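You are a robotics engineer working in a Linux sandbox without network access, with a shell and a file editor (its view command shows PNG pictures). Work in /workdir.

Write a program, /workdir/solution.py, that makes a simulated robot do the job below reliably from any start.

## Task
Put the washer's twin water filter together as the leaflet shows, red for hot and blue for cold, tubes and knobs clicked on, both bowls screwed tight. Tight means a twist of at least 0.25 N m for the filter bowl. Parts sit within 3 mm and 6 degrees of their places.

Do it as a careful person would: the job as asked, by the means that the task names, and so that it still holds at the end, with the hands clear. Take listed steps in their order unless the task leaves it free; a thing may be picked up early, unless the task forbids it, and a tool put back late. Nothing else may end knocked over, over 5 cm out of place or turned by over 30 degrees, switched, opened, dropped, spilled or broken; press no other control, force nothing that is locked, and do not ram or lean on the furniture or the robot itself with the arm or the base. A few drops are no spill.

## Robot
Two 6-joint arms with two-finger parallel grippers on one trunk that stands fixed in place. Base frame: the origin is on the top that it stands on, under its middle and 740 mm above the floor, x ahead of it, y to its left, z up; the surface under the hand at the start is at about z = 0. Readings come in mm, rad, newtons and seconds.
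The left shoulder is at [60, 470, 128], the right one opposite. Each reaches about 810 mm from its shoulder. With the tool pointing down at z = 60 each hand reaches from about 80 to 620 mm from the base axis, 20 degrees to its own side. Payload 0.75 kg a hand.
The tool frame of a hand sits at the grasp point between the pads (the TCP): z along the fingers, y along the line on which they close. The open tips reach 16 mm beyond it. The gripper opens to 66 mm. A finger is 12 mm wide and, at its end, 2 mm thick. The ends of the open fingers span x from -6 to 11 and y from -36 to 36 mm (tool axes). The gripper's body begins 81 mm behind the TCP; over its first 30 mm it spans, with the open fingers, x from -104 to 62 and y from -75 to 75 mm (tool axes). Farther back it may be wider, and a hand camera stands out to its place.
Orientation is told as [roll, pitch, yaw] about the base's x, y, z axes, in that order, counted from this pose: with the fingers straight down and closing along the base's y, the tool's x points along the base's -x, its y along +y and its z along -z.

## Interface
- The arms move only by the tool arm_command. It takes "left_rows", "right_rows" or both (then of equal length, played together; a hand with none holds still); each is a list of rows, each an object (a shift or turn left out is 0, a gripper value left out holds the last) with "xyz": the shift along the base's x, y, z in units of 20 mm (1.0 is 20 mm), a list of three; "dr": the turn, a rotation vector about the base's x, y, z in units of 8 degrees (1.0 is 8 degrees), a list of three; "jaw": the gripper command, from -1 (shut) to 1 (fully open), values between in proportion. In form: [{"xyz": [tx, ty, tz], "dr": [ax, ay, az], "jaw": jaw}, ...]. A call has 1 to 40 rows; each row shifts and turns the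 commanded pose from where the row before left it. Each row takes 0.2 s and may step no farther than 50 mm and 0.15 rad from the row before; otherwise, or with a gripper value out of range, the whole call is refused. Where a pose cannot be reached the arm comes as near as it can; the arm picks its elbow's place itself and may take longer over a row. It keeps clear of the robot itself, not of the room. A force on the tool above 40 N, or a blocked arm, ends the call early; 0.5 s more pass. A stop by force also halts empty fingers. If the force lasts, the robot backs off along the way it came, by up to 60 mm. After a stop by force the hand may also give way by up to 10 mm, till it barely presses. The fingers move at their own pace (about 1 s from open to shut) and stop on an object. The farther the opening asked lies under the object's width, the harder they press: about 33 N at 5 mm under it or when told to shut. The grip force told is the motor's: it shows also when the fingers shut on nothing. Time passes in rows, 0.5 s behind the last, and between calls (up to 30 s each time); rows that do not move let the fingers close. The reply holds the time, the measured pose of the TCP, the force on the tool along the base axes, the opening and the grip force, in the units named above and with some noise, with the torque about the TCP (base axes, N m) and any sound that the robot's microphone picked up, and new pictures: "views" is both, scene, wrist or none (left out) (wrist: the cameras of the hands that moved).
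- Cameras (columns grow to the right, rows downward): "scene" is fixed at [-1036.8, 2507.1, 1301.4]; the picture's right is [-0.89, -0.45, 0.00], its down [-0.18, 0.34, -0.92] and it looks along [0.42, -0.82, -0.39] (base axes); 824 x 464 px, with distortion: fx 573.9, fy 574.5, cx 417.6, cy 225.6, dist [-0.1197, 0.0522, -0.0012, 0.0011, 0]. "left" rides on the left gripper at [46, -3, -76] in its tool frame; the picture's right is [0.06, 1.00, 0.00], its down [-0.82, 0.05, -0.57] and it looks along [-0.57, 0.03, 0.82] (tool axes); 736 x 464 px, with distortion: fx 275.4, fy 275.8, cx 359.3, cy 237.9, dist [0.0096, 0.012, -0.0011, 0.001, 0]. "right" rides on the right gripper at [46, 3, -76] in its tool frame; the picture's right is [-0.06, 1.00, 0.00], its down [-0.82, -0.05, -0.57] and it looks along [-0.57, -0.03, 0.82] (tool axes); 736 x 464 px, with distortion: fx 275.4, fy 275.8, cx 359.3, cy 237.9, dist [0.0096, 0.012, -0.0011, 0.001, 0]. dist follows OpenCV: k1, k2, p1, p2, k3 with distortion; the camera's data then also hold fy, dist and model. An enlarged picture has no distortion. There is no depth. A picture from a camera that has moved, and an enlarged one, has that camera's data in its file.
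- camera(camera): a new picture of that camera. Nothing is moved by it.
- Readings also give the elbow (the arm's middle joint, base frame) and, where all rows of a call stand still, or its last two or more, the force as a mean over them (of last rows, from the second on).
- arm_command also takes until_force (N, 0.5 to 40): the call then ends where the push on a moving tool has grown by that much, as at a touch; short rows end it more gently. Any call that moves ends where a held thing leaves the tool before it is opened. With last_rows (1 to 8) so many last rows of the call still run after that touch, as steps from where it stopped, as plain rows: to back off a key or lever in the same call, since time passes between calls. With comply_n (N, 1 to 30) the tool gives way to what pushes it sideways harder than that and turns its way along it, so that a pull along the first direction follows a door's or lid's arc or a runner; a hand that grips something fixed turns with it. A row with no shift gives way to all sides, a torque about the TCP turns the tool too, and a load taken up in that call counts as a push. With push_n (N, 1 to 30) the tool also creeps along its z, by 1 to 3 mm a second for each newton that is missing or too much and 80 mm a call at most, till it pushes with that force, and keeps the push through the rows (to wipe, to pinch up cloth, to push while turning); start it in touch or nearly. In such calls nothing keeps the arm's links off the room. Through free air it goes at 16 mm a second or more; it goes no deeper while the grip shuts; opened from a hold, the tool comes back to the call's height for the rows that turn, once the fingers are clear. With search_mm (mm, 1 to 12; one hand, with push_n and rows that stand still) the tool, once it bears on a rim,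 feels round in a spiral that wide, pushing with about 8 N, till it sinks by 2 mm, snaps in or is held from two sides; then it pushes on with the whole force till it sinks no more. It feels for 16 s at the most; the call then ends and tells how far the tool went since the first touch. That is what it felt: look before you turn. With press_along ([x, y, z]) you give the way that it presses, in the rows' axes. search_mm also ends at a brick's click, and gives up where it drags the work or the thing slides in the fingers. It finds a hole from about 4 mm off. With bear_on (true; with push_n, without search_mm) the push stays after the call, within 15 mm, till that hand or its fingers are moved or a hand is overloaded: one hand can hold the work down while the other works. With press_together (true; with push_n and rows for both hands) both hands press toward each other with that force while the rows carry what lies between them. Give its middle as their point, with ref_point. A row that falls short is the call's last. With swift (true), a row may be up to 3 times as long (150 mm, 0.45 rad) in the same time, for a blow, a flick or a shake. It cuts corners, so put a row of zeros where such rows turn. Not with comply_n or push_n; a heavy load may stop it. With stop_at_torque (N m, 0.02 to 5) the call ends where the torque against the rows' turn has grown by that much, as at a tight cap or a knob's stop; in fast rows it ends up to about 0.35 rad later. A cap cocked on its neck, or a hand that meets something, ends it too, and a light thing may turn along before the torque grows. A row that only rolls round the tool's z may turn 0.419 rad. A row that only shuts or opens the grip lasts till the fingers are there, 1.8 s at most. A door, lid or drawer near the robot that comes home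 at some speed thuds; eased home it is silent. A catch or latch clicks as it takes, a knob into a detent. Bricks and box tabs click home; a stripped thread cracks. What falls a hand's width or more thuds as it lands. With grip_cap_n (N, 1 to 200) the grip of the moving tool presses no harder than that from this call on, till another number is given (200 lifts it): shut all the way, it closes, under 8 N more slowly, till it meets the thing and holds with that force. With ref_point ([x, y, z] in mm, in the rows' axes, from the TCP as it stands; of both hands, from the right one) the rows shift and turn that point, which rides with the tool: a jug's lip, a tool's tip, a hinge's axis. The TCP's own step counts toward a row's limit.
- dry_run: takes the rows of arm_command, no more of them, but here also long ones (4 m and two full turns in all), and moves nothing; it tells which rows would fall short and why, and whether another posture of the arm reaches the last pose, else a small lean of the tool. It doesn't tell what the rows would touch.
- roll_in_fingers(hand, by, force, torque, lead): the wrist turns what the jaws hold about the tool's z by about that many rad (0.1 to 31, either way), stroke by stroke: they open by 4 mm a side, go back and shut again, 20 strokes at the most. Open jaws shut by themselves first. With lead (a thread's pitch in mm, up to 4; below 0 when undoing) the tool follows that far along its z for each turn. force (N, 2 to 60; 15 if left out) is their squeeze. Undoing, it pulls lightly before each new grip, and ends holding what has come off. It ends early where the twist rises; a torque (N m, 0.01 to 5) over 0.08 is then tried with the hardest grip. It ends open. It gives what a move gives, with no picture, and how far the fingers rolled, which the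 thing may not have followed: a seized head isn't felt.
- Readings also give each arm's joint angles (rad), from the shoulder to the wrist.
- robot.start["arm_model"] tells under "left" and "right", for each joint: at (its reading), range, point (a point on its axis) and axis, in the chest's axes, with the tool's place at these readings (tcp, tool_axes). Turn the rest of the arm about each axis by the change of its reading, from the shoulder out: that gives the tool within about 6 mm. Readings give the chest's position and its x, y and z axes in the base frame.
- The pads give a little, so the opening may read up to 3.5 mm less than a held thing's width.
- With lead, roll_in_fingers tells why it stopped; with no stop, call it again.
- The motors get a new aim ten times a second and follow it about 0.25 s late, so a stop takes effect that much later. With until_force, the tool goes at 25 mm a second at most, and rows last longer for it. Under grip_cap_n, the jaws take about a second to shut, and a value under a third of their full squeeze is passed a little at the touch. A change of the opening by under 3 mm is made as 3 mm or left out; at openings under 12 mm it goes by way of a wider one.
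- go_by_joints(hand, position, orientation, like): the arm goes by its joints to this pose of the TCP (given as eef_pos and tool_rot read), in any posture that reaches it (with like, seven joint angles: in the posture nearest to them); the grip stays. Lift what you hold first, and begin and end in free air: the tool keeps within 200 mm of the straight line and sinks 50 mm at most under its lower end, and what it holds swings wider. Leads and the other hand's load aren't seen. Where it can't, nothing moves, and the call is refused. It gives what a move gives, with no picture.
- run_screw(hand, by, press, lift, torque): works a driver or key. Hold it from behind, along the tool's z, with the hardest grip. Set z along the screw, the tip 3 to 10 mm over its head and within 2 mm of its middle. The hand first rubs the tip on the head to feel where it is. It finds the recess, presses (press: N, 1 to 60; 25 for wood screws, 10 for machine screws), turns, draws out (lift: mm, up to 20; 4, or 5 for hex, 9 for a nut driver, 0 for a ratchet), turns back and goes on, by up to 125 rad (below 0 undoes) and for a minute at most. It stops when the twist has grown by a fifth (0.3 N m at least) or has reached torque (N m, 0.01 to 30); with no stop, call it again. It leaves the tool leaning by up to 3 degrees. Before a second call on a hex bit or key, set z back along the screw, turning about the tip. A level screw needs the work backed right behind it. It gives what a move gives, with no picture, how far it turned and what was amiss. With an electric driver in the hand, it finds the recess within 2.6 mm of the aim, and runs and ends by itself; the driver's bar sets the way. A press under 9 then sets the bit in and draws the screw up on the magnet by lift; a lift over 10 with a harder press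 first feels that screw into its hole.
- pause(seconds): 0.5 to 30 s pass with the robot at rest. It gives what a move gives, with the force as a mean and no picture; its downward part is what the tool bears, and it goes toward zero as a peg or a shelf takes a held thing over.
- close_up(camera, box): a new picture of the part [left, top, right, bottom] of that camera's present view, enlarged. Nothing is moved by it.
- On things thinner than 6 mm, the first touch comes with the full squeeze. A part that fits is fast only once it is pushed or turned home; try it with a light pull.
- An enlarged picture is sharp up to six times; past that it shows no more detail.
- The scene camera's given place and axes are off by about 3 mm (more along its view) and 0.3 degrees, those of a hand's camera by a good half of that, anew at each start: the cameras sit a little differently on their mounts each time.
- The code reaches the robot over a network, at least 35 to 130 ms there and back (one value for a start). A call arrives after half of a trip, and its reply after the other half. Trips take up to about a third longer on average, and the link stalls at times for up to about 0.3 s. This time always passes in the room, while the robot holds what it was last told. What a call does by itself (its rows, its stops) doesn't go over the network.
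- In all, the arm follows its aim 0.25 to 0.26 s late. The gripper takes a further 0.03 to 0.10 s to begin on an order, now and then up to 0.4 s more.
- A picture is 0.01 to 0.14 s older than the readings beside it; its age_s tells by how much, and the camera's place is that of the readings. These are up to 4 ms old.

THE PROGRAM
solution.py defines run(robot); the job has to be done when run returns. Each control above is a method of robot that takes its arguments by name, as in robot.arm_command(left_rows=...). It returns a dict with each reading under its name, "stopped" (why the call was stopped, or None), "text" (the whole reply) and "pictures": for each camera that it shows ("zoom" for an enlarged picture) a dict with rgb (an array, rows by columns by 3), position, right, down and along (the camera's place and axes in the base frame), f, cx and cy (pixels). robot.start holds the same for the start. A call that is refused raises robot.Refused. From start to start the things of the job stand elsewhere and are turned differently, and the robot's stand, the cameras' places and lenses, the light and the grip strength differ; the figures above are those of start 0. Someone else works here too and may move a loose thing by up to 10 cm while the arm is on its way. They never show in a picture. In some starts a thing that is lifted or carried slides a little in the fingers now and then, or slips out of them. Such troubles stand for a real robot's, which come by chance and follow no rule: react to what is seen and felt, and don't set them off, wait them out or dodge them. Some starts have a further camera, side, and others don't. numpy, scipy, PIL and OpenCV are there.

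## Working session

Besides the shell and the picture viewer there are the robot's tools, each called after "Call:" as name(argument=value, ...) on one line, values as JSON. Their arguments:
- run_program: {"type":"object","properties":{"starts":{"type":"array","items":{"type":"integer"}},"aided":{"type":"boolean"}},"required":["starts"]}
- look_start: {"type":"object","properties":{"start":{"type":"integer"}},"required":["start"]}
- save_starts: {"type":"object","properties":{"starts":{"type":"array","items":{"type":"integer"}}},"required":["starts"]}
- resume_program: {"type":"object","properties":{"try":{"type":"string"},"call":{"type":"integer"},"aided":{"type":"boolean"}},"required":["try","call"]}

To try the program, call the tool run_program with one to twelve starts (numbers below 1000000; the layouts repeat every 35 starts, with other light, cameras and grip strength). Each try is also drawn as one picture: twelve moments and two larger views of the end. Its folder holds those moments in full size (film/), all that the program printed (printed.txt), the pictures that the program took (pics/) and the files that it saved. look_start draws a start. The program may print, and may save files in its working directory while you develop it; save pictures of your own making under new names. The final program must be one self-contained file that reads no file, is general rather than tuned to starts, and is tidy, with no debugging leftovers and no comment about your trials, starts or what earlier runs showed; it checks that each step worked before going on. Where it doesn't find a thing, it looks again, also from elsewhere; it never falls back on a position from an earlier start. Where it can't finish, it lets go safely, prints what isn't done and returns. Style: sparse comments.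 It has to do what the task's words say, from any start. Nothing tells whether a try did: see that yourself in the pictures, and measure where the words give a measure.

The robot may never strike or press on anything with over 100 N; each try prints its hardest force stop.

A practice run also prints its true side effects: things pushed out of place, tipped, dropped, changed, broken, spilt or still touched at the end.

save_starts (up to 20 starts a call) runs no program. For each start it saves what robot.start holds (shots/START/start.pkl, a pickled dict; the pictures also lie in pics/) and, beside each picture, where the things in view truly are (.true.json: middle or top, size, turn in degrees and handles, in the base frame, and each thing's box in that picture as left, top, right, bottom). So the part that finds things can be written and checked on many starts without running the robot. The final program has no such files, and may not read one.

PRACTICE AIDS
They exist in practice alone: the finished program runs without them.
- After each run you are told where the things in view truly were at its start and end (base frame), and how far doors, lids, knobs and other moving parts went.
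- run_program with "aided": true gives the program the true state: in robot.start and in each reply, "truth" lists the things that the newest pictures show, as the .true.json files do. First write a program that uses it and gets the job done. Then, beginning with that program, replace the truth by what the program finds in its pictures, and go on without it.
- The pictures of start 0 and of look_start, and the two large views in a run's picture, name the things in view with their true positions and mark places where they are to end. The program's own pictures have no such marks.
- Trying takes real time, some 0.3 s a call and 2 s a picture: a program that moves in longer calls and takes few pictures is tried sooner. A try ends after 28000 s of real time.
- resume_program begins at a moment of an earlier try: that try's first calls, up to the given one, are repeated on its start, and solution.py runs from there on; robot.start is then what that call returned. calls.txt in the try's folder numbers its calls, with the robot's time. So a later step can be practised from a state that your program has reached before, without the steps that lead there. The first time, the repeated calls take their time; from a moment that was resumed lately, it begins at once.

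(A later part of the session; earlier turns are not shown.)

```bash
cd /workdir; cat dev/e19.py; cat src/k_job.py
```

```text
def run(robot):
    global RB,TR
    rb=RB=Log(robot); TR=open('trace.txt','w'); install_traces()
    s0=pickle.load(open('/workdir/shots/0/start.pkl','rb')); rb.start=dict(robot.start); rb.start['pictures']=s0['pictures']
    rb.start.setdefault('arm_model',s0['arm_model']); rb.start['chest position']=s0['chest position']
    job=Job(rb); b=job.bench
    for h in b.hands: h.mount=Hand(type('R',(),dict(start=s0)),h.name,h.index,Calibration()).mount
    b.fitted=list(STEPS); job.prepare()
    for c in SIDES:
        f=job.take_over(BOWL,c); f.hover(); h=f.hand; h.slide(f.tips_at(118),8); print(c,h.name,f.grip_bowl(h.q[5])); h.jaws(0,grip_cap_n=200); q0=h.q[5]; o=[]
        for k in range(14):
            h.roll(0.04,0.06); o.append('%.2f:%.2f'%(h.q[5]-q0,h.torque[2]))
            if h.torque[2]>0.6: break
        print(*o); h.jaws(66); f.keep_roll(); f.hover()


class Handling:
    """Taking parts up, carrying them and setting them down."""

    def __init__(self, robot):
        self.bench = Bench(robot)
        self.planner, self.focus = Planner(self.bench), np.zeros(3)

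    def open_for(self, hand, thing, grip):
        """Opens the hand fully if there is room for that round a thing, else just enough."""
        for opening, least in ((66, 3), (thing.kind.gape, -1)):
            if self.bench.space(hand, thing, opening).along(approach(thing.pose @ grip), 0.08) > least:
                return abs(hand.opening - opening) < 3 or hand.jaws(opening)
        raise Trouble(f"no room round the {thing}")

    def expect(self, view, thing):
        if thing not in self.bench.loose or not self.bench.sight(view, thing):
            if thing.fallen and thing in self.bench.loose:
                self.bench.loose.remove(thing)
            raise Trouble(f"the {thing} is not where it was")

    def reach_for(self, hand, thing, grip):
        """Brings the open hand to just short of a thing, measuring it on the way."""
        bench = self.bench
        bench.park(bench.other(hand))
        self.open_for(hand, thing, grip)
        bench.travel(hand, backed(thing.pose @ grip, 75))
        view, _ = bench.look(hand)
        bench.update([view], [])
        self.expect(view, thing)
        self.open_for(hand, thing, grip)
        for _ in range(3):
            hand.slide(backed(thing.pose @ grip, 30), 12)
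            self.expect(bench.look(hand)[0], thing)
            if norm((inv(thing.pose @ grip) @ hand.pose)[:2, 3]) < 3:
                break

    def pick(self, hand, thing, grip):
        self.focus = thing.centre
        self.planner.tried.append((hand, thing.pose @ grip))
        self.reach_for(hand, thing, grip)
        if thing.kind is SEAL and hand.opening > 30:
            hand.jaws(26)
        hand.slide(backed(thing.pose @ grip, 10), 10)
        hand.slide(thing.pose @ grip, 5)
        hand.ease(thing.pose @ grip, PINCH, 0.9 if thing.kind is SEAL else 1.8, 4)
        if norm(apply(thing.pose @ grip, PINCH) - apply(hand.pose, PINCH)) > 5:
            raise Trouble(f"the hand does not get to the {thing}")
        hand.jaws(0, grip_cap_n=thing.kind.squeeze)
        lift = 45 if thing.centre[2] < 60 else thing.kind.entry + 25 - thing.pose[2, 3]
        self.bench.take_away(thing)
        thing.pose, hand.load = inv(grip), thing
        self.check_grip(hand)
        self.planner.tried.pop()
        hand.rise(lift)

    def push_clear(self, thing):
        """Pushes a part away from what hems it in."""
        bench, push = self.bench, self.planner.push(thing)
        if push is None:
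            raise Trouble(f"the {thing} is out of reach")
        hand, start, shift = push
        self.focus, stance = thing.centre + shift, inv(thing.pose) @ start
        self.planner.tried.append((hand, start))
        bench.park(bench.other(hand))
        hand.jaws(26)
        for back in (75, 35):
            bench.travel(hand, backed(thing.pose @ stance, back))
            self.expect(bench.look(hand)[0], thing)
        hand.jaws(0)
        bench.loose.remove(thing)
        hand.slide(thing.pose @ stance, 5)
        hand.slide(shifted(thing.pose @ stance, shift), 3, until_force=20)
        hand.rise(70)
        hand.jaws(66)
        bench.look_over(self.focus)

    def check_grip(self, hand):
        if not hand.holds():
            raise Trouble(f"the {self.let_go(hand, hand.load.kind.gape)} is not in the fingers")

    @staticmethod
    def let_go(hand, opening=None):
        thing, hand.load = hand.load, None
        thing.pose = hand.pose @ thing.pose
        hand.jaws(opening or (30 if thing.kind is SEAL else 66), grip_cap_n=200)
        return thing

    def set_down(self, hand, place):
        bench, thing = self.bench, hand.load
        self.focus = place[:3, 3]
        bench.travel(hand, shifted(place @ inv(thing.pose), 45 * Z))
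        known = hand.sight_load(hand.shoot())
        hand.slide(shifted(place @ inv(thing.pose), (8 if known else 30) * Z), 10)
        hand.press(3, 8 if known else 16)
        bench.loose.append(self.let_go(hand))
        self.planner.tried.append((hand, hand.pose))
        hand.slide(backed(hand.pose, 30), 10)
        hand.jaws(66)
        stands = bench.sight(bench.look(hand)[0], thing)
        hand.slide(backed(hand.pose, 45))
        if not stands:
            raise Trouble(f"the {thing} has not stayed where it was put")

    def over(self, hand, seat, height):
        """The tool's pose that puts the held part's foot at that height over its seat."""
        return self.bench.manifold @ shifted(seat, Z * (height - seat[2, 3])) @ inv(hand.load.pose)

    def foot(self, hand, seat):
        """Looks where the held part's foot is: its shift from the seat's axis and its height."""
        before = apply(self.bench.manifold, seat[:3, 3])
        view, seen = self.bench.look(hand)
        if not hand.sight_load(view.shot, True):
            raise Trouble(f"the {hand.load} has slipped")
        self.focus = apply(self.bench.manifold, seat[:3, 3])
        if not seen or norm(self.focus - before) > 20:
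            raise Trouble("the manifold is not where it was")
        return (hand.pose @ hand.load.pose)[:3, 3] - flat(self.focus)

    def steer(self, hand, seat, height, within, tries=8):
        hand.ease(self.over(hand, seat, height), hand.load.pose[:3, 3], within, tries)

    def line_up(self, hand, seat, height, within):
        for _ in range(4):
            self.steer(hand, seat, height, 0.7 * within)
            if norm((self.foot(hand, seat) - height * Z) * [1, 1, 0.5]) < within:
                break

    def bring(self, hand, seat):
        """Carries the held part to just over its seat, with a look from higher up on the way."""
        entry = hand.load.kind.entry
        home = unit(flat(hand.arm.shoulder - self.over(hand, seat, entry)[:3, 3]))
        for stops in (grid((0, 20, 40), (max(150, entry + 32), entry + 32)), grid((0, 5, 10), [entry + 10])):
            poses = [shifted(self.over(hand, seat, height), nearer * home) for nearer, height in stops]
            self.bench.travel(hand, *sorted(poses, key=lambda T: hand.arm.solve(T, -0.05) is None))
            self.foot(hand, seat)

    def lower(self, hand, seat, below):
        """Lets the held part down till its foot is below that height, feeling round where it catches."""
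        for force, options in ((4, {}), (8, {"search_mm": 2.5}), (8, {"search_mm": 4})):
            hand.press(force, 8, **options)
            if (height := self.foot(hand, seat)[2]) < below:
                return height
        raise Trouble(f"the {hand.load} does not go down")


class Placing(Handling):
    """Putting each kind of part on the manifold."""

    def put_seal(self, hand, seat):
        """Hooks the ring's far side over the neck, draws it back against it and lets the near side down."""
        far = unit(flat(seat[:3, 2]))
        for pull in (2, 3.5, 1):
            self.line_up(hand, shifted(seat, 3.5 * far), 70, 1.4)
            self.steer(hand, shifted(seat, 3.5 * far), 62, 1, 5)
            self.bench.look(hand)
            self.steer(hand, shifted(seat, -pull * far), 62, 0.8, 5)
            self.steer(hand, shifted(seat, -pull * far), 58, 0.8, 2)
            self.steer(hand, shifted(seat, -pull * far), 53.5, 1, 3)
            self.bench.look(hand)
            if (hand.pose @ hand.load.pose)[2, 3] < 55.3:
                return
            hand.rise(18)
        raise Trouble("the seal does not go down")

    def put_clicking(self, hand, seat):
        kind = hand.load.kind
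        self.line_up(hand, seat, kind.entry + 2.5, 1.2)
        hand.slide(self.over(hand, seat, kind.entry - 4.5), 2)
        self.lower(hand, seat, kind.seat + 6)
        for force in (15, 24):
            if not self.bench.clicked:
                hand.press(force, 8)

    def put_cartridge(self, hand, seat):
        """Threads it on the tube and, where it is a tight fit in the neck, twists it down."""
        self.line_up(hand, seat, 128, 1.2)
        hand.slide(self.over(hand, seat, 120), 2)
        if self.lower(hand, seat, 115) > 66:
            hand.slide(self.over(hand, seat, 64), 5)
        hand.press(4, 10)
        for twist in np.copysign(0.6, -hand.q[5]) * np.array([1, -1] * 3):
            down = (hand.pose @ hand.load.pose)[2, 3] < CARTRIDGE.seat + 3
            hand.roll(twist, 0.06, push_n=5)
            if down:
                break

    def put_bowl(self, hand, seat):
        self.line_up(hand, seat, 113, 2)
        self.line_up(hand, seat, 67, 0.9)
        hand.press(4, 10)
        hand.roll(self.sweep(hand, None)[1] - hand.q[5], 0.25, stop_at_torque=0.25, push_n=3)

    def sweep(self, hand, without):
        """The widest range of the last joint, round its present angle, that the open hand has room for."""
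        space, q = self.bench.space(hand, without), hand.q
        ends = []
        for way in (-1, 1):
            end = q[5]
            while way * end < 2.6 and space.gap(np.r_[q[:5], end + way * 0.3], True) > 6:
                end += way * 0.1
            ends.append(end)
        return ends

    def place(self, hand, seat, step):
        """Leaves the held part on its seat. Gives the hand's upright attitude there, in the manifold's frame."""
        kind = hand.load.kind
        self.bench.listen()
        self.bring(hand, seat)
        put = {SEAL: self.put_seal, CARTRIDGE: self.put_cartridge, BOWL: self.put_bowl}.get(kind, self.put_clicking)
        try:
            put(hand, seat)
        except Trouble:
            if not (self.bench.clicked and kind in (TUBE, KNOB)):
                raise
        upright = turn_onto(self.let_go(hand).axis, Z)
        self.bench.fitted.append(step)
        return self.bench.manifold[:3, :3].T @ upright @ hand.pose[:3, :3]


def ring_rests():
    """How a ring may sit on a neck, from its seat: home, on the rim, or askew with any side down."""
    askew = [frame(rot(Z * a)) @ frame(rot(Y * tilt * DEG), (shift, 0, z)) for a in np.arange(12) * 30 * DEG
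             for shift, z, tilt in ((9, 16, 35), (2, 14, 27), (0.5, 13, 20), (0, 11, 12), (0, 7, 12), (2, 17, 9))]
    return [frame(p=z * Z) for z in (0, 0, 0, 4, 8, 12, 16, 20.5)] + askew


class Finish:
    """Checks a part that a hand has left on its seat, and works it home with the empty hand."""

    def __init__(self, job, hand, attitude, step):
        self.job, self.bench, self.hand, self.attitude, self.step = job, job.bench, hand, attitude, step
        self.kind, self.axis = step[0], flat(seat_of(*step)[:3, 3])
        self.top = max(self.kind.seat + self.kind.length, NECK_TOP + 12)

    def tips_at(self, height, aside=(0, 0, 0)):
        """The tool's pose with the fingertips at that height over the seat."""
        tips = TIPS * [self.kind is not BOWL, 1, 1]
        return self.bench.manifold @ frame(self.attitude, self.axis + aside + height * Z) @ frame(p=-tips)

    def handy(self):
        return self.attitude[2, 2] < -0.85 and self.hand.arm.solve(self.tips_at(self.top + 30), 0.05) is not None

    def keep_roll(self):
        R = self.hand.pose[:3, :3]
        self.attitude = self.bench.manifold[:3, :3].T @ turn_onto(R[:, 2], -Z) @ R

    def hover(self):
        """Brings the open hand over the part."""
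        hand, goal = self.hand, self.tips_at(self.top + 30)
        if norm((goal - hand.pose)[:2, 3]) > 70 or norm(rotvec(goal[:3, :3].T @ hand.pose[:3, :3])) > 0.5:
            self.bench.park(self.bench.other(hand))
            self.bench.travel(hand, goal)
            self.bench.look(hand)
        hand.rise(goal[2, 3] - hand.pose[2, 3])
        hand.jaws(66)
        hand.slide(self.tips_at(self.top + 30), 12)

    def centre(self, height, within, aside=(0, 0, 0)):
        for _ in range(4):
            self.hand.ease(self.tips_at(height, aside), TIPS, 0.7 * within)
            self.bench.look(self.hand)
            if norm((apply(self.tips_at(height, aside), TIPS) - apply(self.hand.pose, TIPS)) * [1, 1, 0.5]) < within:
                break

    def inspect(self):
        """The part as seen on its seat, and how far it stands over its place; None where it is not there."""
        bench, kind = self.bench, self.kind
        self.hover()
        aslant = [self.tips_at(self.top + 30, far * self.attitude[:, 0]) for far in (50, 35, 20)]
        roomy = [T for T in aslant if bench.space(self.hand).along([T]) > 8]
        for T in [self.tips_at(92)] if kind is TUBE else roomy[:1]:
            self.hand.slide(T, 12)
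        view, _ = bench.look(self.hand)
        seat = bench.manifold @ seat_of(*self.step)
        thing, tilt = Thing(*part_for(*self.step), seat), 3 if kind is SEAL else 2
        rests = ring_rests() if kind is SEAL else [frame(p=z * Z) for z in ((0,) if kind is TUBE else (0, 5, 10, 15))]
        prior, solids = thing.leeway(thing.centre, 1.5, 1.5, 2, tilt, tilt, 1), bench.hiding(view, self.step)
        fit = view.shot.lock(thing.outline, [inv(view.camera) @ seat @ rest for rest in rests], prior, solids,
                             tries=20000 if kind is SEAL else 6000)
        thing.move(view.camera @ fit.pose)
        there = fit.support > 0.33 and (kind is not SEAL or rubber_share(view.shot, fit.pose, solids) > 0.4)
        return (thing, thing.centre[2] - kind.seat - kind.length / 2) if there else (None, np.inf)

    def push_home(self, thing, hard):
        """Pushes on the part's top with the fingertips."""
        hand, top = self.hand, max(thing.pose[2, 3] + self.kind.length, 69)
        self.hover()
        hand.jaws({SEAL: 52, CARTRIDGE: 26}.get(self.kind, 0))
        self.centre(top + 14, 3)
        self.centre(top + 5, 1.1)
        if self.kind is SEAL:
            self.rub_down(22 if hard else 12)
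        elif hard:
            with contextlib.suppress(Trouble):
                hand.slide(self.tips_at(top - 30), 2, until_force=38)
        else:
            hand.press(20 if self.kind is CARTRIDGE else 30, 12)

    def rub_down(self, force):
        """Works a ring down its neck. Fingertips that slide round on it free it from the thread."""
        hand = self.hand
        for height in (69, 64, 59):
            hand.ease(self.tips_at(height), TIPS, 0.9, 3)
        hand.press(force, 12)
        for twist in (0.3, -0.6, 0.6, -0.6, 0.3):
            if apply(hand.pose, TIPS)[2] > SEAL.seat + SEAL.length + 2:
                hand.roll(twist, 0.06, push_n=6)
        hand.jaws(66)

    def face(self, ring):
        """Turns the hand so that one finger is over the ring's high side. Gives the foot of the wall there."""
        hand, pose = self.hand, inv(self.bench.manifold) @ ring.pose
        side = -flat(pose[:3, 2]) if pose[2, 2] < 0.997 else self.attitude[:, 1]
        turn = np.arctan(np.cross(self.attitude[:, 1], side)[2] / (self.attitude[:, 1] @ side + 1e-9))
        turn += np.pi * np.sign(hand.q[5] - turn) * (abs(hand.q[5] - turn) > 2.6)
        hand.roll(-turn, 0.4)
        self.keep_roll()
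        return pose[:3, 3] + SEAL_WALL * unit(side - (side @ pose[:3, 2]) * pose[:3, 2]) - self.axis

    def take_up(self, thing):
        """Lifts the part off its seat for a new try."""
        hand, kind = self.hand, self.kind
        self.hover()
        if kind is SEAL:
            foot = self.face(thing)
            tips = flat(foot) + max(foot[2] + 1, NECK_TOP + 5) * Z
            hand.jaws(22)
        else:
            tips = (thing.pose[2, 3] + kind.grip + PINCH[2] - TIPS[2]) * Z
        self.centre(tips[2] + 10, 1.5, flat(tips))
        hand.ease(self.tips_at(tips[2], flat(tips)), TIPS, 0.9, 5)
        hand.jaws(0, grip_cap_n=kind.squeeze)
        thing.pose, hand.load = inv(hand.pose) @ thing.pose, thing
        if kind is SEAL:
            thing.pose = frame(DOWN, TIPS + [0, np.copysign(SEAL_WALL, thing.pose[1, 3]), tips[2] - foot[2]])
        self.job.check_grip(hand)
        self.bench.fitted.remove(self.step)
        hand.rise(kind.entry + 45 - kind.seat)

    def tighten(self):
        """Turns on in small steps; True once the bowl holds against them."""
        self.hand.jaws(0, grip_cap_n=200)
        for _ in range(12):
            self.hand.roll(0.05, 0.06)
            if self.hand.torque[2] > 0.48:
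                return True
        return False

    def grip_bowl(self, angle):
        """Turns the open hand till its last joint is at that angle, and grips the bowl; False if none is there."""
        self.hand.roll(angle - self.hand.q[5], 0.4)
        self.keep_roll()
        self.centre(118, 1.6)
        self.hand.jaws(0, grip_cap_n=22)
        gripped = self.hand.opening > 48
        if not gripped:
            self.hand.jaws(66, grip_cap_n=200)
        return gripped

    def screw(self):
        """Turns the bowl stroke by stroke. Gives how far, and whether it came tight."""
        hand, turned, tight = self.hand, 0.0, False
        if norm((self.tips_at(110) - hand.pose)[:3, 3]) > 25:
            self.hover()
            hand.slide(self.tips_at(118), 8)
        low, high = self.job.sweep(hand, self.step)
        while not tight and turned < 45 and self.grip_bowl(low):
            stopped = hand.roll(high - hand.q[5], 0.25, stop_at_torque=0.25)["stopped"]
            turned += max(hand.q[5] - low, 1)
            tight = bool(stopped or hand.torque[2] > 0.25) and self.tighten()
            hand.jaws(66, grip_cap_n=200)
            self.keep_roll()
        return turned, tight

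    def unscrew(self, by):
        hand = self.hand
        hand.slide(self.tips_at(118), 8)
        low, high = self.job.sweep(hand, self.step)
        for _ in range(int(by / max(high - low, 0.5)) + 1):
            self.grip_bowl(high)
            hand.roll(low - hand.q[5], 0.25)
            hand.jaws(66, grip_cap_n=200)
            self.keep_roll()

    def check(self):
        """True once the part is home. One that cannot be brought home is taken up again."""
        kind = self.kind
        turned, fast = self.screw() if kind is BOWL else (0, True)
        for tries in range(4):
            thing, high = self.inspect()
            if kind is BOWL:
                home = fast and (high < 3 if thing else turned > 15)
            else:
                home = self.bench.clicked if kind in (TUBE, KNOB) else high < (1.5 if tries < 2 else 3)
            if home:
                self.hover()
                return True
            if not thing:
                self.bench.fitted.remove(self.step)
                raise Trouble(f"the {kind.name} has left its seat")
            rides = kind is SEAL and self.face(thing)[2] > NECK_TOP + (-1.5 if tries else 1)
            if rides or kind is BOWL or (tries == 3 and kind is not SEAL):
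                break
            self.push_home(thing, tries > 0)
        else:
            return False
        if kind is BOWL:
            self.unscrew(turned + 6 if fast else 0)
        self.take_up(thing)
        return False


class Job(Placing):
    """The steps in their order, each tried anew after trouble."""

    def prepare(self):
        bench = self.bench
        for hand in bench.hands:
            bench.park(hand)
        for hand in bench.hands:
            for T in bench.lookouts(hand, VIEWS):
                bench.travel(hand, T)
                if hand.measure_mount():
                    break
            bench.park(hand)
        bench.survey(VIEWS)
        if bench.missing([]):
            bench.survey(MORE_VIEWS)

    def find(self, kind, colour):
        """The loose things that could serve for a step, the handiest first."""
        bench = self.bench
        for _ in itertools.chain([None], bench.searches(self.focus)):
            if bench.found_manifold and part_for(kind, colour) not in bench.missing(bench.held):
                break
        things = [thing for thing in bench.loose if (thing.kind, thing.colour) == part_for(kind, colour)]
        if not things:
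            raise Lost(f"no {kind.name} to be found")
        here, there = (apply(bench.manifold, s * SIDES[colour] * HEAD * X) for s in (1, -1))
        return sorted(things, key=lambda thing: norm(thing.centre - here) - norm(thing.centre - there))

    def take_over(self, kind, colour):
        """Leaves a part that is on its seat to the hand that can work best over the middle of that seat."""
        plan = self.planner.ideal(Thing(CARTRIDGE if kind is SEAL else kind, colour, frame()), colour)
        if not plan.hand:
            raise Trouble(f"no way to the seat of the {kind.name}")
        return Finish(self, plan.hand, (plan.place @ plan.grip)[:3, :3], (kind, colour))

    def fetch(self, kind, colour):
        """Takes up a part for a step, unless one has fallen onto the seat."""
        bench, things = self.bench, self.find(kind, colour)
        pose = inv(bench.manifold @ seat_of(kind, colour)) @ things[0].pose
        if norm(pose[:2, 3]) < 7 and pose[2, 2] > (0.8 if kind is SEAL else 0.96):
            bench.listen()
            bench.take_away(things[0])
            bench.fitted.append((kind, colour))
            return
        plan = next(filter(None, (self.planner.fetch(thing, colour) for thing in things)), None)
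        if plan:
            self.pick(plan.hand, plan.thing, plan.grip)
        else:
            self.push_clear(things[0])

    def attempt(self, kind, colour):
        """Brings a part one move further; True once it is fitted."""
        bench, step = self.bench, (kind, colour)
        if step not in bench.fitted and not bench.holder:
            self.fetch(kind, colour)
        if step in bench.fitted:
            return self.take_over(kind, colour).check()
        if not (hand := bench.holder):
            return False
        plan = self.planner.carry(hand, colour, hand.sight_load(hand.shoot()))
        try:
            if not plan.final:
                self.set_down(hand, plan.place)
                return False
            finish = Finish(self, hand, self.place(hand, plan.place, step), step)
        except Barred:
            self.planner.tried.append((hand, (bench.manifold if plan.final else frame()) @ plan.place @ plan.grip))
            raise
        if finish.handy():
            return finish.check()
        hand.rise(60, -hand.pose[:3, 2])
        return False

    def recover(self):
        """Gets the hands clear and looks at the place of the trouble."""
        for hand in self.bench.hands:
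            hand.rest()
            if hand.load and not hand.holds():
                self.focus, hand.load = hand.pose[:3, 3], None
            if not hand.load and hand.opening > 33:
                hand.jaws(66, grip_cap_n=200)
            hand.rise(150 - (hand.pose @ hand.load.pose)[2, 3] if hand.load else min(70, 200 - hand.pose[2, 3]))
            if not hand.load:
                hand.jaws(66, grip_cap_n=200)
        self.bench.look_over(self.focus)

    def persist(self, action, tries):
        """Repeats an action till it gives True. Gives None then, else what stood in the way."""
        trouble = Trouble("it does not get there")
        for _ in range(tries):
            try:
                if action():
                    return None
            except FAULTS as error:
                if isinstance(error, Lost) and isinstance(trouble, Lost):
                    break
                trouble = error
                with contextlib.suppress(*FAULTS):
                    self.recover()
        return trouble

    def withdraw(self):
        if hand := self.bench.holder:
            self.set_down(hand, self.planner.carry(hand, "red", False).place)
        for hand in self.bench.hands:
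            self.bench.park(hand)
        return True

    def work(self):
        with contextlib.suppress(*FAULTS):
            self.prepare()
        for k, step in enumerate(STEPS):
            self.planner.tried.clear()
            if trouble := self.persist(functools.partial(self.attempt, *step), 16):
                print(f"Stopped: {trouble}. Not done:", ", ".join(f"{kind.name} ({side})" for kind, side in STEPS[k:]))
                break
        self.persist(self.withdraw, 3)


def run(robot):
    Job(robot).work()
```

```bash
cd /workdir/runs; python3 - <<'E'
import cv2, glob, numpy as np
rows=[]
for s in (1131,1135,1140,1144,1149,1153,1157,1161):
    fs=sorted(glob.glob(f'049_start{s}/pics/*.png'), key=lambda f:int(f.split('/')[-1].split('_')[0]))
    print(s, len(fs), fs[-1])
fs=sorted(glob.glob('049_start1149/pics/*.png'), key=lambda f:int(f.split('/')[-1].split('_')[0]))
sel=[f for f in fs if f.split('/')[-1] in ('523_right.png','527_left.png','535_left.png','551_left.png')]
im=[cv2.imread(f) for f in sel]
cv2.imwrite('/workdir/dev/end1149.png', np.vstack([np.hstack(im[:2]), np.hstack(im[2:])]))
E
```

```text
1131 133 049_start1131/pics/588_right.png
1135 150 049_start1135/pics/672_right.png
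1140 151 049_start1140/pics/664_left.png
1144 126 049_start1144/pics/569_right.png
1149 130 049_start1149/pics/551_left.png
1153 158 049_start1153/pics/694_left.png
1157 132 049_start1157/pics/606_right.png
1161 146 049_start1161/pics/644_left.png
```

View /workdir/dev/end1149.png

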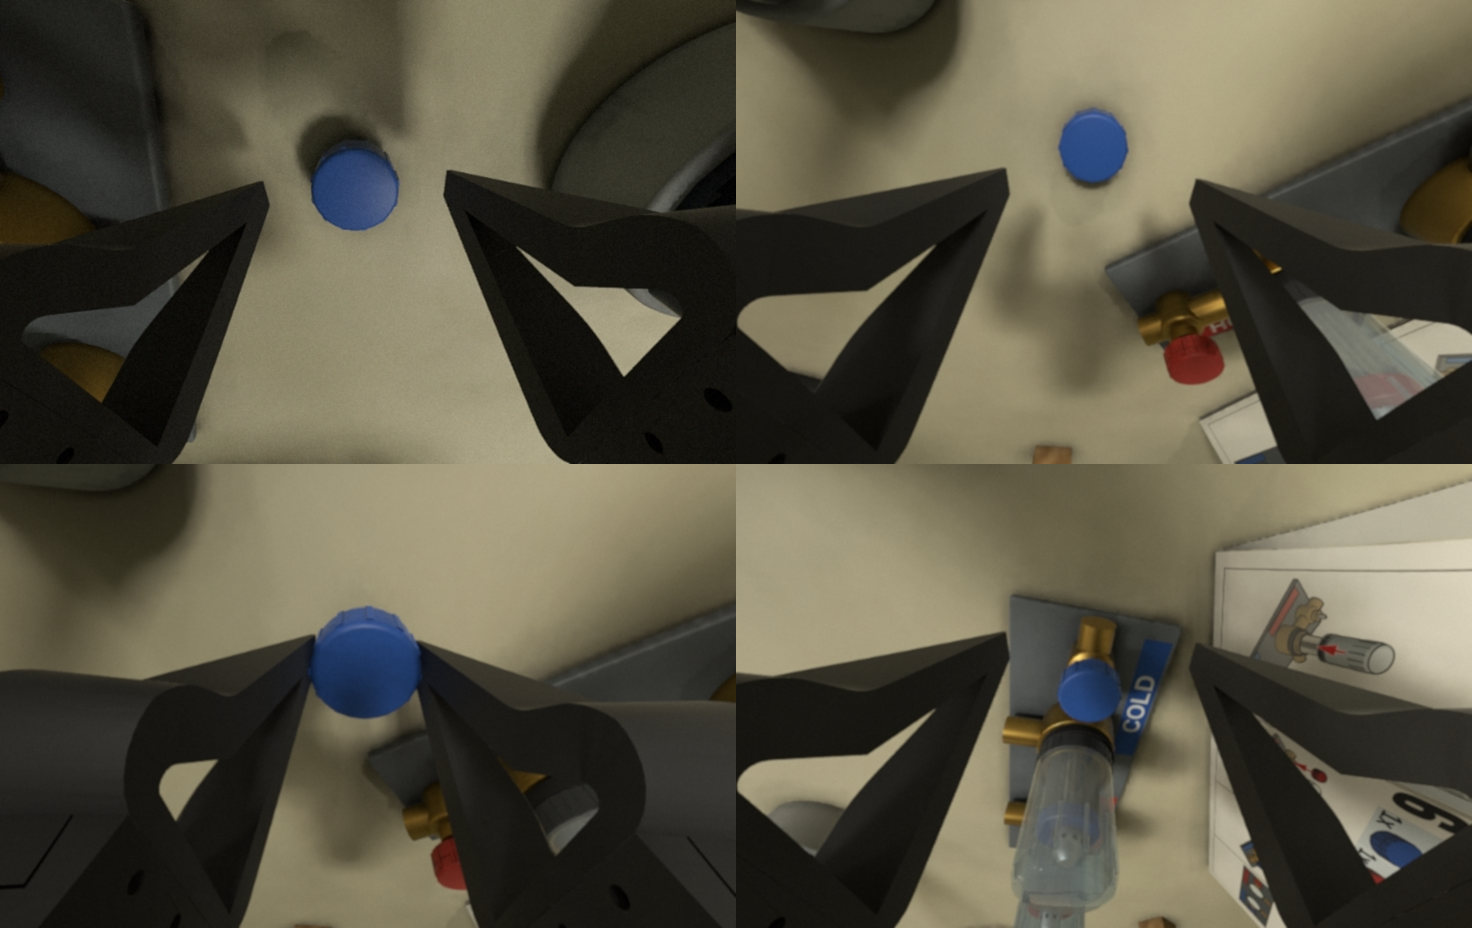

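Call:
run_program(starts=[1190,1194,1198,1203,1207,1212,1216,1221])

```text
start 1190: the program ran to its end; ended at 1081 s after 628 calls; force stops 0; side effects: none; picture: runs/050_start1190/film.png
truly, at the start (base frame, mm): filter manifold middle [274.0, 28.0, 31.0], turned -91.0 degrees; bowl seal middle [191.0, 464.0, 5.0], turned 85.0 degrees; red cartridge middle [371.0, -301.0, 34.0], turned -92.0 degrees; bowl seal middle [401.0, -18.0, 5.0], turned 168.0 degrees; blue cartridge middle [337.0, 324.0, 34.0], turned -54.0 degrees; strainer tube middle [302.0, 412.0, 42.0], turned -87.0 degrees; filter bowl middle [412.0, 160.0, 28.0], turned -103.0 degrees; strainer tube middle [273.0, -198.0, 42.0], turned -65.0 degrees; filter bowl middle [435.0, -103.0, 28.0], turned -87.0 degrees; holder block middle [273.0, -198.0, 11.0], turned -65.0 degrees; leaflet middle [604.0, -14.0, 133.0], turned -88.0 degrees; holder block middle [302.0, 412.0, 11.0], turned -87.0 degrees
truly, at the end (base frame, mm): filter manifold middle [273.0, 28.0, 31.0], turned -91.0 degrees; bowl seal middle [273.0, 85.0, 44.0], turned 53.0 degrees; red cartridge middle [272.0, 86.0, 74.0], turned -45.0 degrees; blue cartridge middle [271.0, -31.0, 74.0], turned 41.0 degrees; strainer tube middle [273.0, 86.0, 82.0], turned -133.0 degrees; filter bowl middle [273.0, 86.0, 94.0], turned -88.0 degrees; red valve knob middle [274.0, 156.0, 57.0], turned 73.0 degrees; strainer tube middle [272.0, -30.0, 82.0], turned -58.0 degrees; filter bowl middle [272.0, -30.0, 94.0], turned 148.0 degrees; blue valve knob middle [271.0, -100.0, 57.0], turned 105.0 degrees; holder block middle [303.0, 412.0, 11.0], turned -87.0 degrees; holder block middle [273.0, -200.0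, 11.0], turned -64.0 degrees

start 1194: the program ran to its end; ended at 973 s after 614 calls; force stops 0; side effects: none; picture: runs/050_start1194/film.png
truly, at the start (base frame, mm): filter manifold middle [305.0, 30.0, 31.0], turned -90.0 degrees; bowl seal middle [439.0, 166.0, 5.0], turned 120.0 degrees; red cartridge middle [95.0, -229.0, 34.0], turned -111.0 degrees; bowl seal middle [193.0, -219.0, 5.0], turned 91.0 degrees; blue cartridge middle [281.0, 387.0, 34.0], turned 42.0 degrees; strainer tube middle [404.0, 403.0, 42.0], turned -116.0 degrees; filter bowl middle [440.0, 37.0, 28.0], turned -64.0 degrees; red valve knob middle [161.0, 4.0, 11.0], turned 175.0 degrees; strainer tube middle [322.0, -241.0, 42.0], turned -104.0 degrees; filter bowl middle [444.0, -134.0, 28.0], turned -111.0 degrees; blue valve knob middle [400.0, -218.0, 11.0], turned -88.0 degrees; holder block middle [322.0, -241.0, 11.0], turned -104.0 degrees; leaflet middle [618.0, 94.0, 133.0], turned -93.0 degrees; holder block middle [404.0, 403.0, 11.0], turned -116.0 degrees
truly, at the end (base frame, mm): filter manifold middle [304.0, 29.0, 31.0], turned -90.0 degrees; bowl seal middle [305.0, 88.0, 44.0], turned 83.0 degrees; red cartridge middle [304.0, 88.0, 74.0], turned -63.0 degrees; bowl seal middle [303.0, -28.0, 44.0], turned 84.0 degrees; blue cartridge middle [304.0, -29.0, 74.0], turned -1.0 degrees; strainer tube middle [304.0, 87.0, 82.0], turned -154.0 degrees; filter bowl middle [304.0, 87.0, 94.0], turned -141.0 degrees; red valve knob middle [304.0, 157.0, 57.0], turned 164.0 degrees; strainer tube middle [303.0, -29.0, 82.0], turned -89.0 degrees; filter bowl middle [303.0, -29.0, 94.0], turned -172.0 degrees; blue valve knob middle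 [303.0, -99.0, 57.0], turned -27.0 degrees; holder block middle [405.0, 403.0, 11.0], turned -116.0 degrees; holder block middle [322.0, -240.0, 11.0], turned -104.0 degrees

start 1198: the program ran to its end; ended at 1069 s after 663 calls; force stops 0; side effects: none; picture: runs/050_start1198/film.png
truly, at the start (base frame, mm): filter manifold middle [305.0, -20.0, 31.0], turned -90.0 degrees; bowl seal middle [439.0, 35.0, 5.0], turned -172.0 degrees; red cartridge middle [343.0, -292.0, 34.0], turned 13.0 degrees; bowl seal middle [166.0, -107.0, 5.0], turned -96.0 degrees; blue cartridge middle [182.0, 84.0, 34.0], turned 151.0 degrees; strainer tube middle [314.0, 346.0, 42.0], turned -121.0 degrees; filter bowl middle [443.0, -132.0, 28.0], turned 24.0 degrees; red valve knob middle [387.0, 241.0, 11.0], turned 24.0 degrees; strainer tube middle [260.0, -308.0, 42.0], turned -87.0 degrees; filter bowl middle [307.0, -413.0, 28.0], turned -30.0 degrees; blue valve knob middle [421.0, -297.0, 11.0], turned 164.0 degrees; holder block middle [260.0, -308.0, 11.0], turned -87.0 degrees; leaflet middle [634.0, 49.0, 133.0], turned -89.0 degrees; holder block middle [314.0, 346.0, 11.0], turned -121.0 degrees
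truly, at the end (base frame, mm): filter manifold middle [301.0, -18.0, 31.0], turned -90.0 degrees; bowl seal middle [299.0, 40.0, 44.0], turned -75.0 degrees; red cartridge middle [301.0, 40.0, 74.0], turned -98.0 degrees; bowl seal middle [301.0, -77.0, 44.0], turned 17.0 degrees; blue cartridge middle [301.0, -76.0, 74.0], turned 162.0 degrees; strainer tube middle [300.0, 40.0, 82.0], turned -157.0 degrees; filter bowl middle [300.0, 40.0, 94.0], turned -107.0 degrees; red valve knob middle [300.0, 110.0, 57.0], turned -35.0 degrees; strainer tube middle [301.0, -76.0, 82.0], turned -72.0 degrees; filter bowl middle [301.0, -76.0, 94.0], turned -102.0 degrees; blue valve knob middle [301.0, -146.0, 57.0], turned -143.0 degrees; holder block middle [316.0, 345.0, 11.0], turned -121.0 degrees; holder block middle [261.0, -308.0, 11.0], turned -87.0 degrees

start 1203: the program ran to its end; ended at 893 s after 569 calls; force stops 1, the hardest at 44 N; side effects: none; picture: runs/050_start1203/film.png
truly, at the start (base frame, mm): filter manifold middle [255.0, -20.0, 31.0], turned -90.0 degrees; red cartridge middle [364.0, -59.0, 34.0], turned 83.0 degrees; bowl seal middle [290.0, -287.0, 5.0], turned 7.0 degrees; blue cartridge middle [248.0, 267.0, 34.0], turned -42.0 degrees; strainer tube middle [364.0, 344.0, 42.0], turned -98.0 degrees; filter bowl middle [23.0, 167.0, 28.0], turned 32.0 degrees; red valve knob middle [133.0, 196.0, 11.0], turned 77.0 degrees; strainer tube middle [215.0, -386.0, 42.0], turned -108.0 degrees; filter bowl middle [376.0, 100.0, 28.0], turned -156.0 degrees; blue valve knob middle [439.0, -303.0, 11.0], turned 149.0 degrees; leaflet middle [545.0, 86.0, 133.0], turned -91.0 degrees; holder block middle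 [364.0, 344.0, 11.0], turned -98.0 degrees; holder block middle [215.0, -386.0, 11.0], turned -108.0 degrees
truly, at the end (base frame, mm): filter manifold middle [254.0, -19.0, 31.0], turned -90.0 degrees; bowl seal middle [255.0, 40.0, 44.0], turned 171.0 degrees; red cartridge middle [254.0, 40.0, 74.0], turned 95.0 degrees; blue cartridge middle [255.0, -76.0, 74.0], turned 80.0 degrees; strainer tube middle [254.0, 39.0, 82.0], turned -124.0 degrees; filter bowl middle [255.0, -77.0, 94.0], turned -65.0 degrees; red valve knob middle [254.0, 109.0, 57.0], turned 62.0 degrees; strainer tube middle [255.0, -77.0, 82.0], turned -88.0 degrees; filter bowl middle [254.0, 39.0, 94.0], turned 117.0 degrees; blue valve knob middle [255.0, -147.0, 57.0], turned -175.0 degrees; holder block middle [216.0, -385.0, 11.0], turned -108.0 degrees; holder block middle [364.0, 341.0, 11.0], turned -99.0 degrees

start 1207: the program ran to its end; ended at 867 s after 551 calls; force stops 0; side effects: none; picture: runs/050_start1207/film.png
truly, at the start (base frame, mm): filter manifold middle [255.0, 53.0, 31.0], turned -87.0 degrees; bowl seal middle [126.0, 197.0, 5.0], turned -58.0 degrees; red cartridge middle [266.0, -357.0, 34.0], turned 143.0 degrees; bowl seal middle [473.0, -205.0, 5.0], turned -77.0 degrees; blue cartridge middle [421.0, 318.0, 34.0], turned 108.0 degrees; strainer tube middle [329.0, 381.0, 42.0], turned -94.0 degrees; filter bowl middle [444.0, 172.0, 28.0], turned 20.0 degrees; red valve knob middle [542.0, 431.0, 11.0], turned 28.0 degrees; strainer tube middle [294.0, -244.0, 42.0], turned -106.0 degrees; filter bowl middle [432.0, 11.0, 28.0], turned -32.0 degrees; blue valve knob middle [372.0, -166.0, 11.0], turned -42.0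 degrees; holder block middle [294.0, -244.0, 11.0], turned -106.0 degrees; leaflet middle [635.0, 82.0, 133.0], turned -88.0 degrees; holder block middle [329.0, 381.0, 11.0], turned -94.0 degrees
truly, at the end (base frame, mm): filter manifold middle [254.0, 49.0, 31.0], turned -88.0 degrees; bowl seal middle [251.0, 106.0, 44.0], turned -21.0 degrees; red cartridge middle [251.0, 108.0, 74.0], turned 106.0 degrees; blue cartridge middle [256.0, -8.0, 74.0], turned 155.0 degrees; strainer tube middle [252.0, 107.0, 82.0], turned -132.0 degrees; filter bowl middle [252.0, 107.0, 94.0], turned -153.0 degrees; red valve knob middle [249.0, 177.0, 57.0], turned -57.0 degrees; strainer tube middle [256.0, -9.0, 82.0], turned -81.0 degrees; filter bowl middle [256.0, -9.0, 94.0], turned 175.0 degrees; blue valve knob middle [259.0, -79.0, 57.0], turned 6.0 degrees; holder block middle [331.0, 380.0, 11.0], turned -94.0 degrees; holder block middle [293.0, -245.0, 11.0], turned -106.0 degrees

start 1212: the program ran to its end; ended at 1018 s after 580 calls; force stops 0; side effects: none; picture: runs/050_start1212/film.png
truly, at the start (base frame, mm): filter manifold middle [223.0, 165.0, 31.0], turned 3.0 degrees; bowl seal middle [161.0, 351.0, 5.0], turned -176.0 degrees; red cartridge middle [423.0, -441.0, 34.0], turned -20.0 degrees; bowl seal middle [51.0, -299.0, 5.0], turned 4.0 degrees; blue cartridge middle [515.0, 149.0, 34.0], turned 174.0 degrees; strainer tube middle [348.0, 311.0, 42.0], turned -64.0 degrees; filter bowl middle [404.0, -113.0, 28.0], turned -105.0 degrees; red valve knob middle [464.0, 329.0, 11.0], turned 146.0 degrees; strainer tube middle [482.0, -328.0, 42.0], turned -77.0 degrees; filter bowl middle [299.0, -330.0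, 28.0], turned 175.0 degrees; holder block middle [482.0, -328.0, 11.0], turned -77.0 degrees; holder block middle [348.0, 311.0, 11.0], turned -64.0 degrees; leaflet middle [650.0, -109.0, 133.0], turned -86.0 degrees
truly, at the end (base frame, mm): filter manifold middle [223.0, 166.0, 31.0], turned 3.0 degrees; bowl seal middle [281.0, 170.0, 44.0], turned 40.0 degrees; red cartridge middle [164.0, 163.0, 74.0], turned 172.0 degrees; bowl seal middle [165.0, 163.0, 44.0], turned 87.0 degrees; blue cartridge middle [281.0, 169.0, 74.0], turned 17.0 degrees; strainer tube middle [281.0, 168.0, 82.0], turned 137.0 degrees; filter bowl middle [281.0, 168.0, 94.0], turned -113.0 degrees; red valve knob middle [95.0, 160.0, 57.0], turned 179.0 degrees; strainer tube middle [165.0, 163.0, 82.0], turned 24.0 degrees; filter bowl middle [165.0, 163.0, 94.0], turned 166.0 degrees; blue valve knob middle [350.0, 172.0, 57.0], turned 176.0 degrees; holder block middle [347.0, 311.0, 11.0], turned -64.0 degrees; holder block middle [482.0, -328.0, 11.0], turned -77.0 degrees

start 1216: the program ran to its end; ended at 906 s after 554 calls; force stops 0; side effects: none; picture: runs/050_start1216/film.png
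truly, at the start (base frame, mm): filter manifold middle [265.0, 2.0, 31.0], turned -72.0 degrees; bowl seal middle [81.0, 316.0, 5.0], turned -127.0 degrees; red cartridge middle [410.0, -327.0, 34.0], turned 137.0 degrees; bowl seal middle [317.0, -433.0, 5.0], turned -88.0 degrees; blue cartridge middle [314.0, 288.0, 34.0], turned 125.0 degrees; strainer tube middle [238.0, 237.0, 42.0], turned -90.0 degrees; filter bowl middle [477.0, 259.0, 28.0], turned 152.0 degrees; red valve knob middle [18.0, 130.0, 11.0], turned -15.0 degrees; strainer tube middle [292.0, -270.0, 42.0], turned -108.0 degrees; filter bowl middle [55.0, -190.0, 28.0], turned 24.0 degrees; blue valve knob middle [205.0, -276.0, 11.0], turned 141.0 degrees; leaflet middle [504.0, -58.0, 133.0], turned -87.0 degrees; holder block middle [238.0, 237.0, 11.0], turned -90.0 degrees; holder block middle [292.0, -270.0, 11.0], turned -108.0 degrees
truly, at the end (base frame, mm): filter manifold middle [264.0, 2.0, 31.0], turned -72.0 degrees; bowl seal middle [247.0, 57.0, 44.0], turned 12.0 degrees; red cartridge middle [246.0, 58.0, 74.0], turned 158.0 degrees; bowl seal middle [284.0, -54.0, 44.0], turned -17.0 degrees; blue cartridge middle [283.0, -53.0, 74.0], turned -113.0 degrees; strainer tube middle [246.0, 57.0, 82.0], turned -76.0 degrees; filter bowl middle [246.0, 57.0, 94.0], turned 67.0 degrees; red valve knob middle [224.0, 123.0, 57.0], turned -132.0 degrees; strainer tube middle [283.0, -53.0, 82.0], turned -78.0 degrees; filter bowl middle [283.0, -53.0, 94.0], turned 100.0 degrees; blue valve knob middle [305.0, -120.0, 57.0], turned -136.0 degrees; holder block middle [290.0, -267.0, 11.0], turned -109.0 degrees; holder block middle [236.0, 238.0, 11.0], turned -90.0 degrees

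start 1221: the program ran to its end; ended at 930 s after 556 calls; force stops 1, the hardest at 43 N; side effects: none; picture: runs/050_start1221/film.png
truly, at the start (base frame, mm): filter manifold middle [118.0, 115.0, 31.0], turned 90.0 degrees; bowl seal middle [331.0, 158.0, 5.0], turned -60.0 degrees; red cartridge middle [305.0, -106.0, 34.0], turned -1.0 degrees; bowl seal middle [169.0, -116.0, 5.0], turned 162.0 degrees; blue cartridge middle [83.0, 326.0, 34.0], turned 11.0 degrees; strainer tube middle [304.0, 442.0, 42.0], turned -73.0 degrees; filter bowl middle [258.0, 323.0, 28.0], turned 31.0 degrees; red valve knob middle [356.0, 312.0, 11.0], turned 100.0 degrees; strainer tube middle [361.0, -208.0, 42.0], turned -57.0 degrees; filter bowl middle [313.0, 5.0, 28.0], turned -121.0 degrees; blue valve knob middle [348.0, -335.0, 11.0], turned 172.0 degrees; holder block middle [361.0, -208.0, 11.0], turned -57.0 degrees; leaflet middle [594.0, 191.0, 133.0], turned -91.0 degrees; holder block middle [304.0, 442.0, 11.0], turned -73.0 degrees
truly, at the end (base frame, mm): filter manifold middle [118.0, 115.0, 31.0], turned 90.0 degrees; bowl seal middle [119.0, 172.0, 44.0], turned -157.0 degrees; red cartridge middle [118.0, 57.0, 75.0], turned 50.0 degrees; bowl seal middle [118.0, 58.0, 44.0], turned -130.0 degrees; blue cartridge middle [119.0, 173.0, 74.0], turned -41.0 degrees; strainer tube middle [118.0, 173.0, 82.0], turned 155.0 degrees; filter bowl middle [118.0, 173.0, 94.0], turned -123.0 degrees; red valve knob middle [118.0, -13.0, 57.0], turned -157.0 degrees; strainer tube middle [118.0, 57.0, 82.0], turned 28.0 degrees; filter bowl middle [118.0, 57.0, 94.0], turned 147.0 degrees; blue valve knob middle [118.0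, 243.0, 57.0], turned 178.0 degrees; holder block middle [305.0, 442.0, 11.0], turned -73.0 degrees; holder block middle [361.0, -208.0, 11.0], turned -57.0 degrees
```

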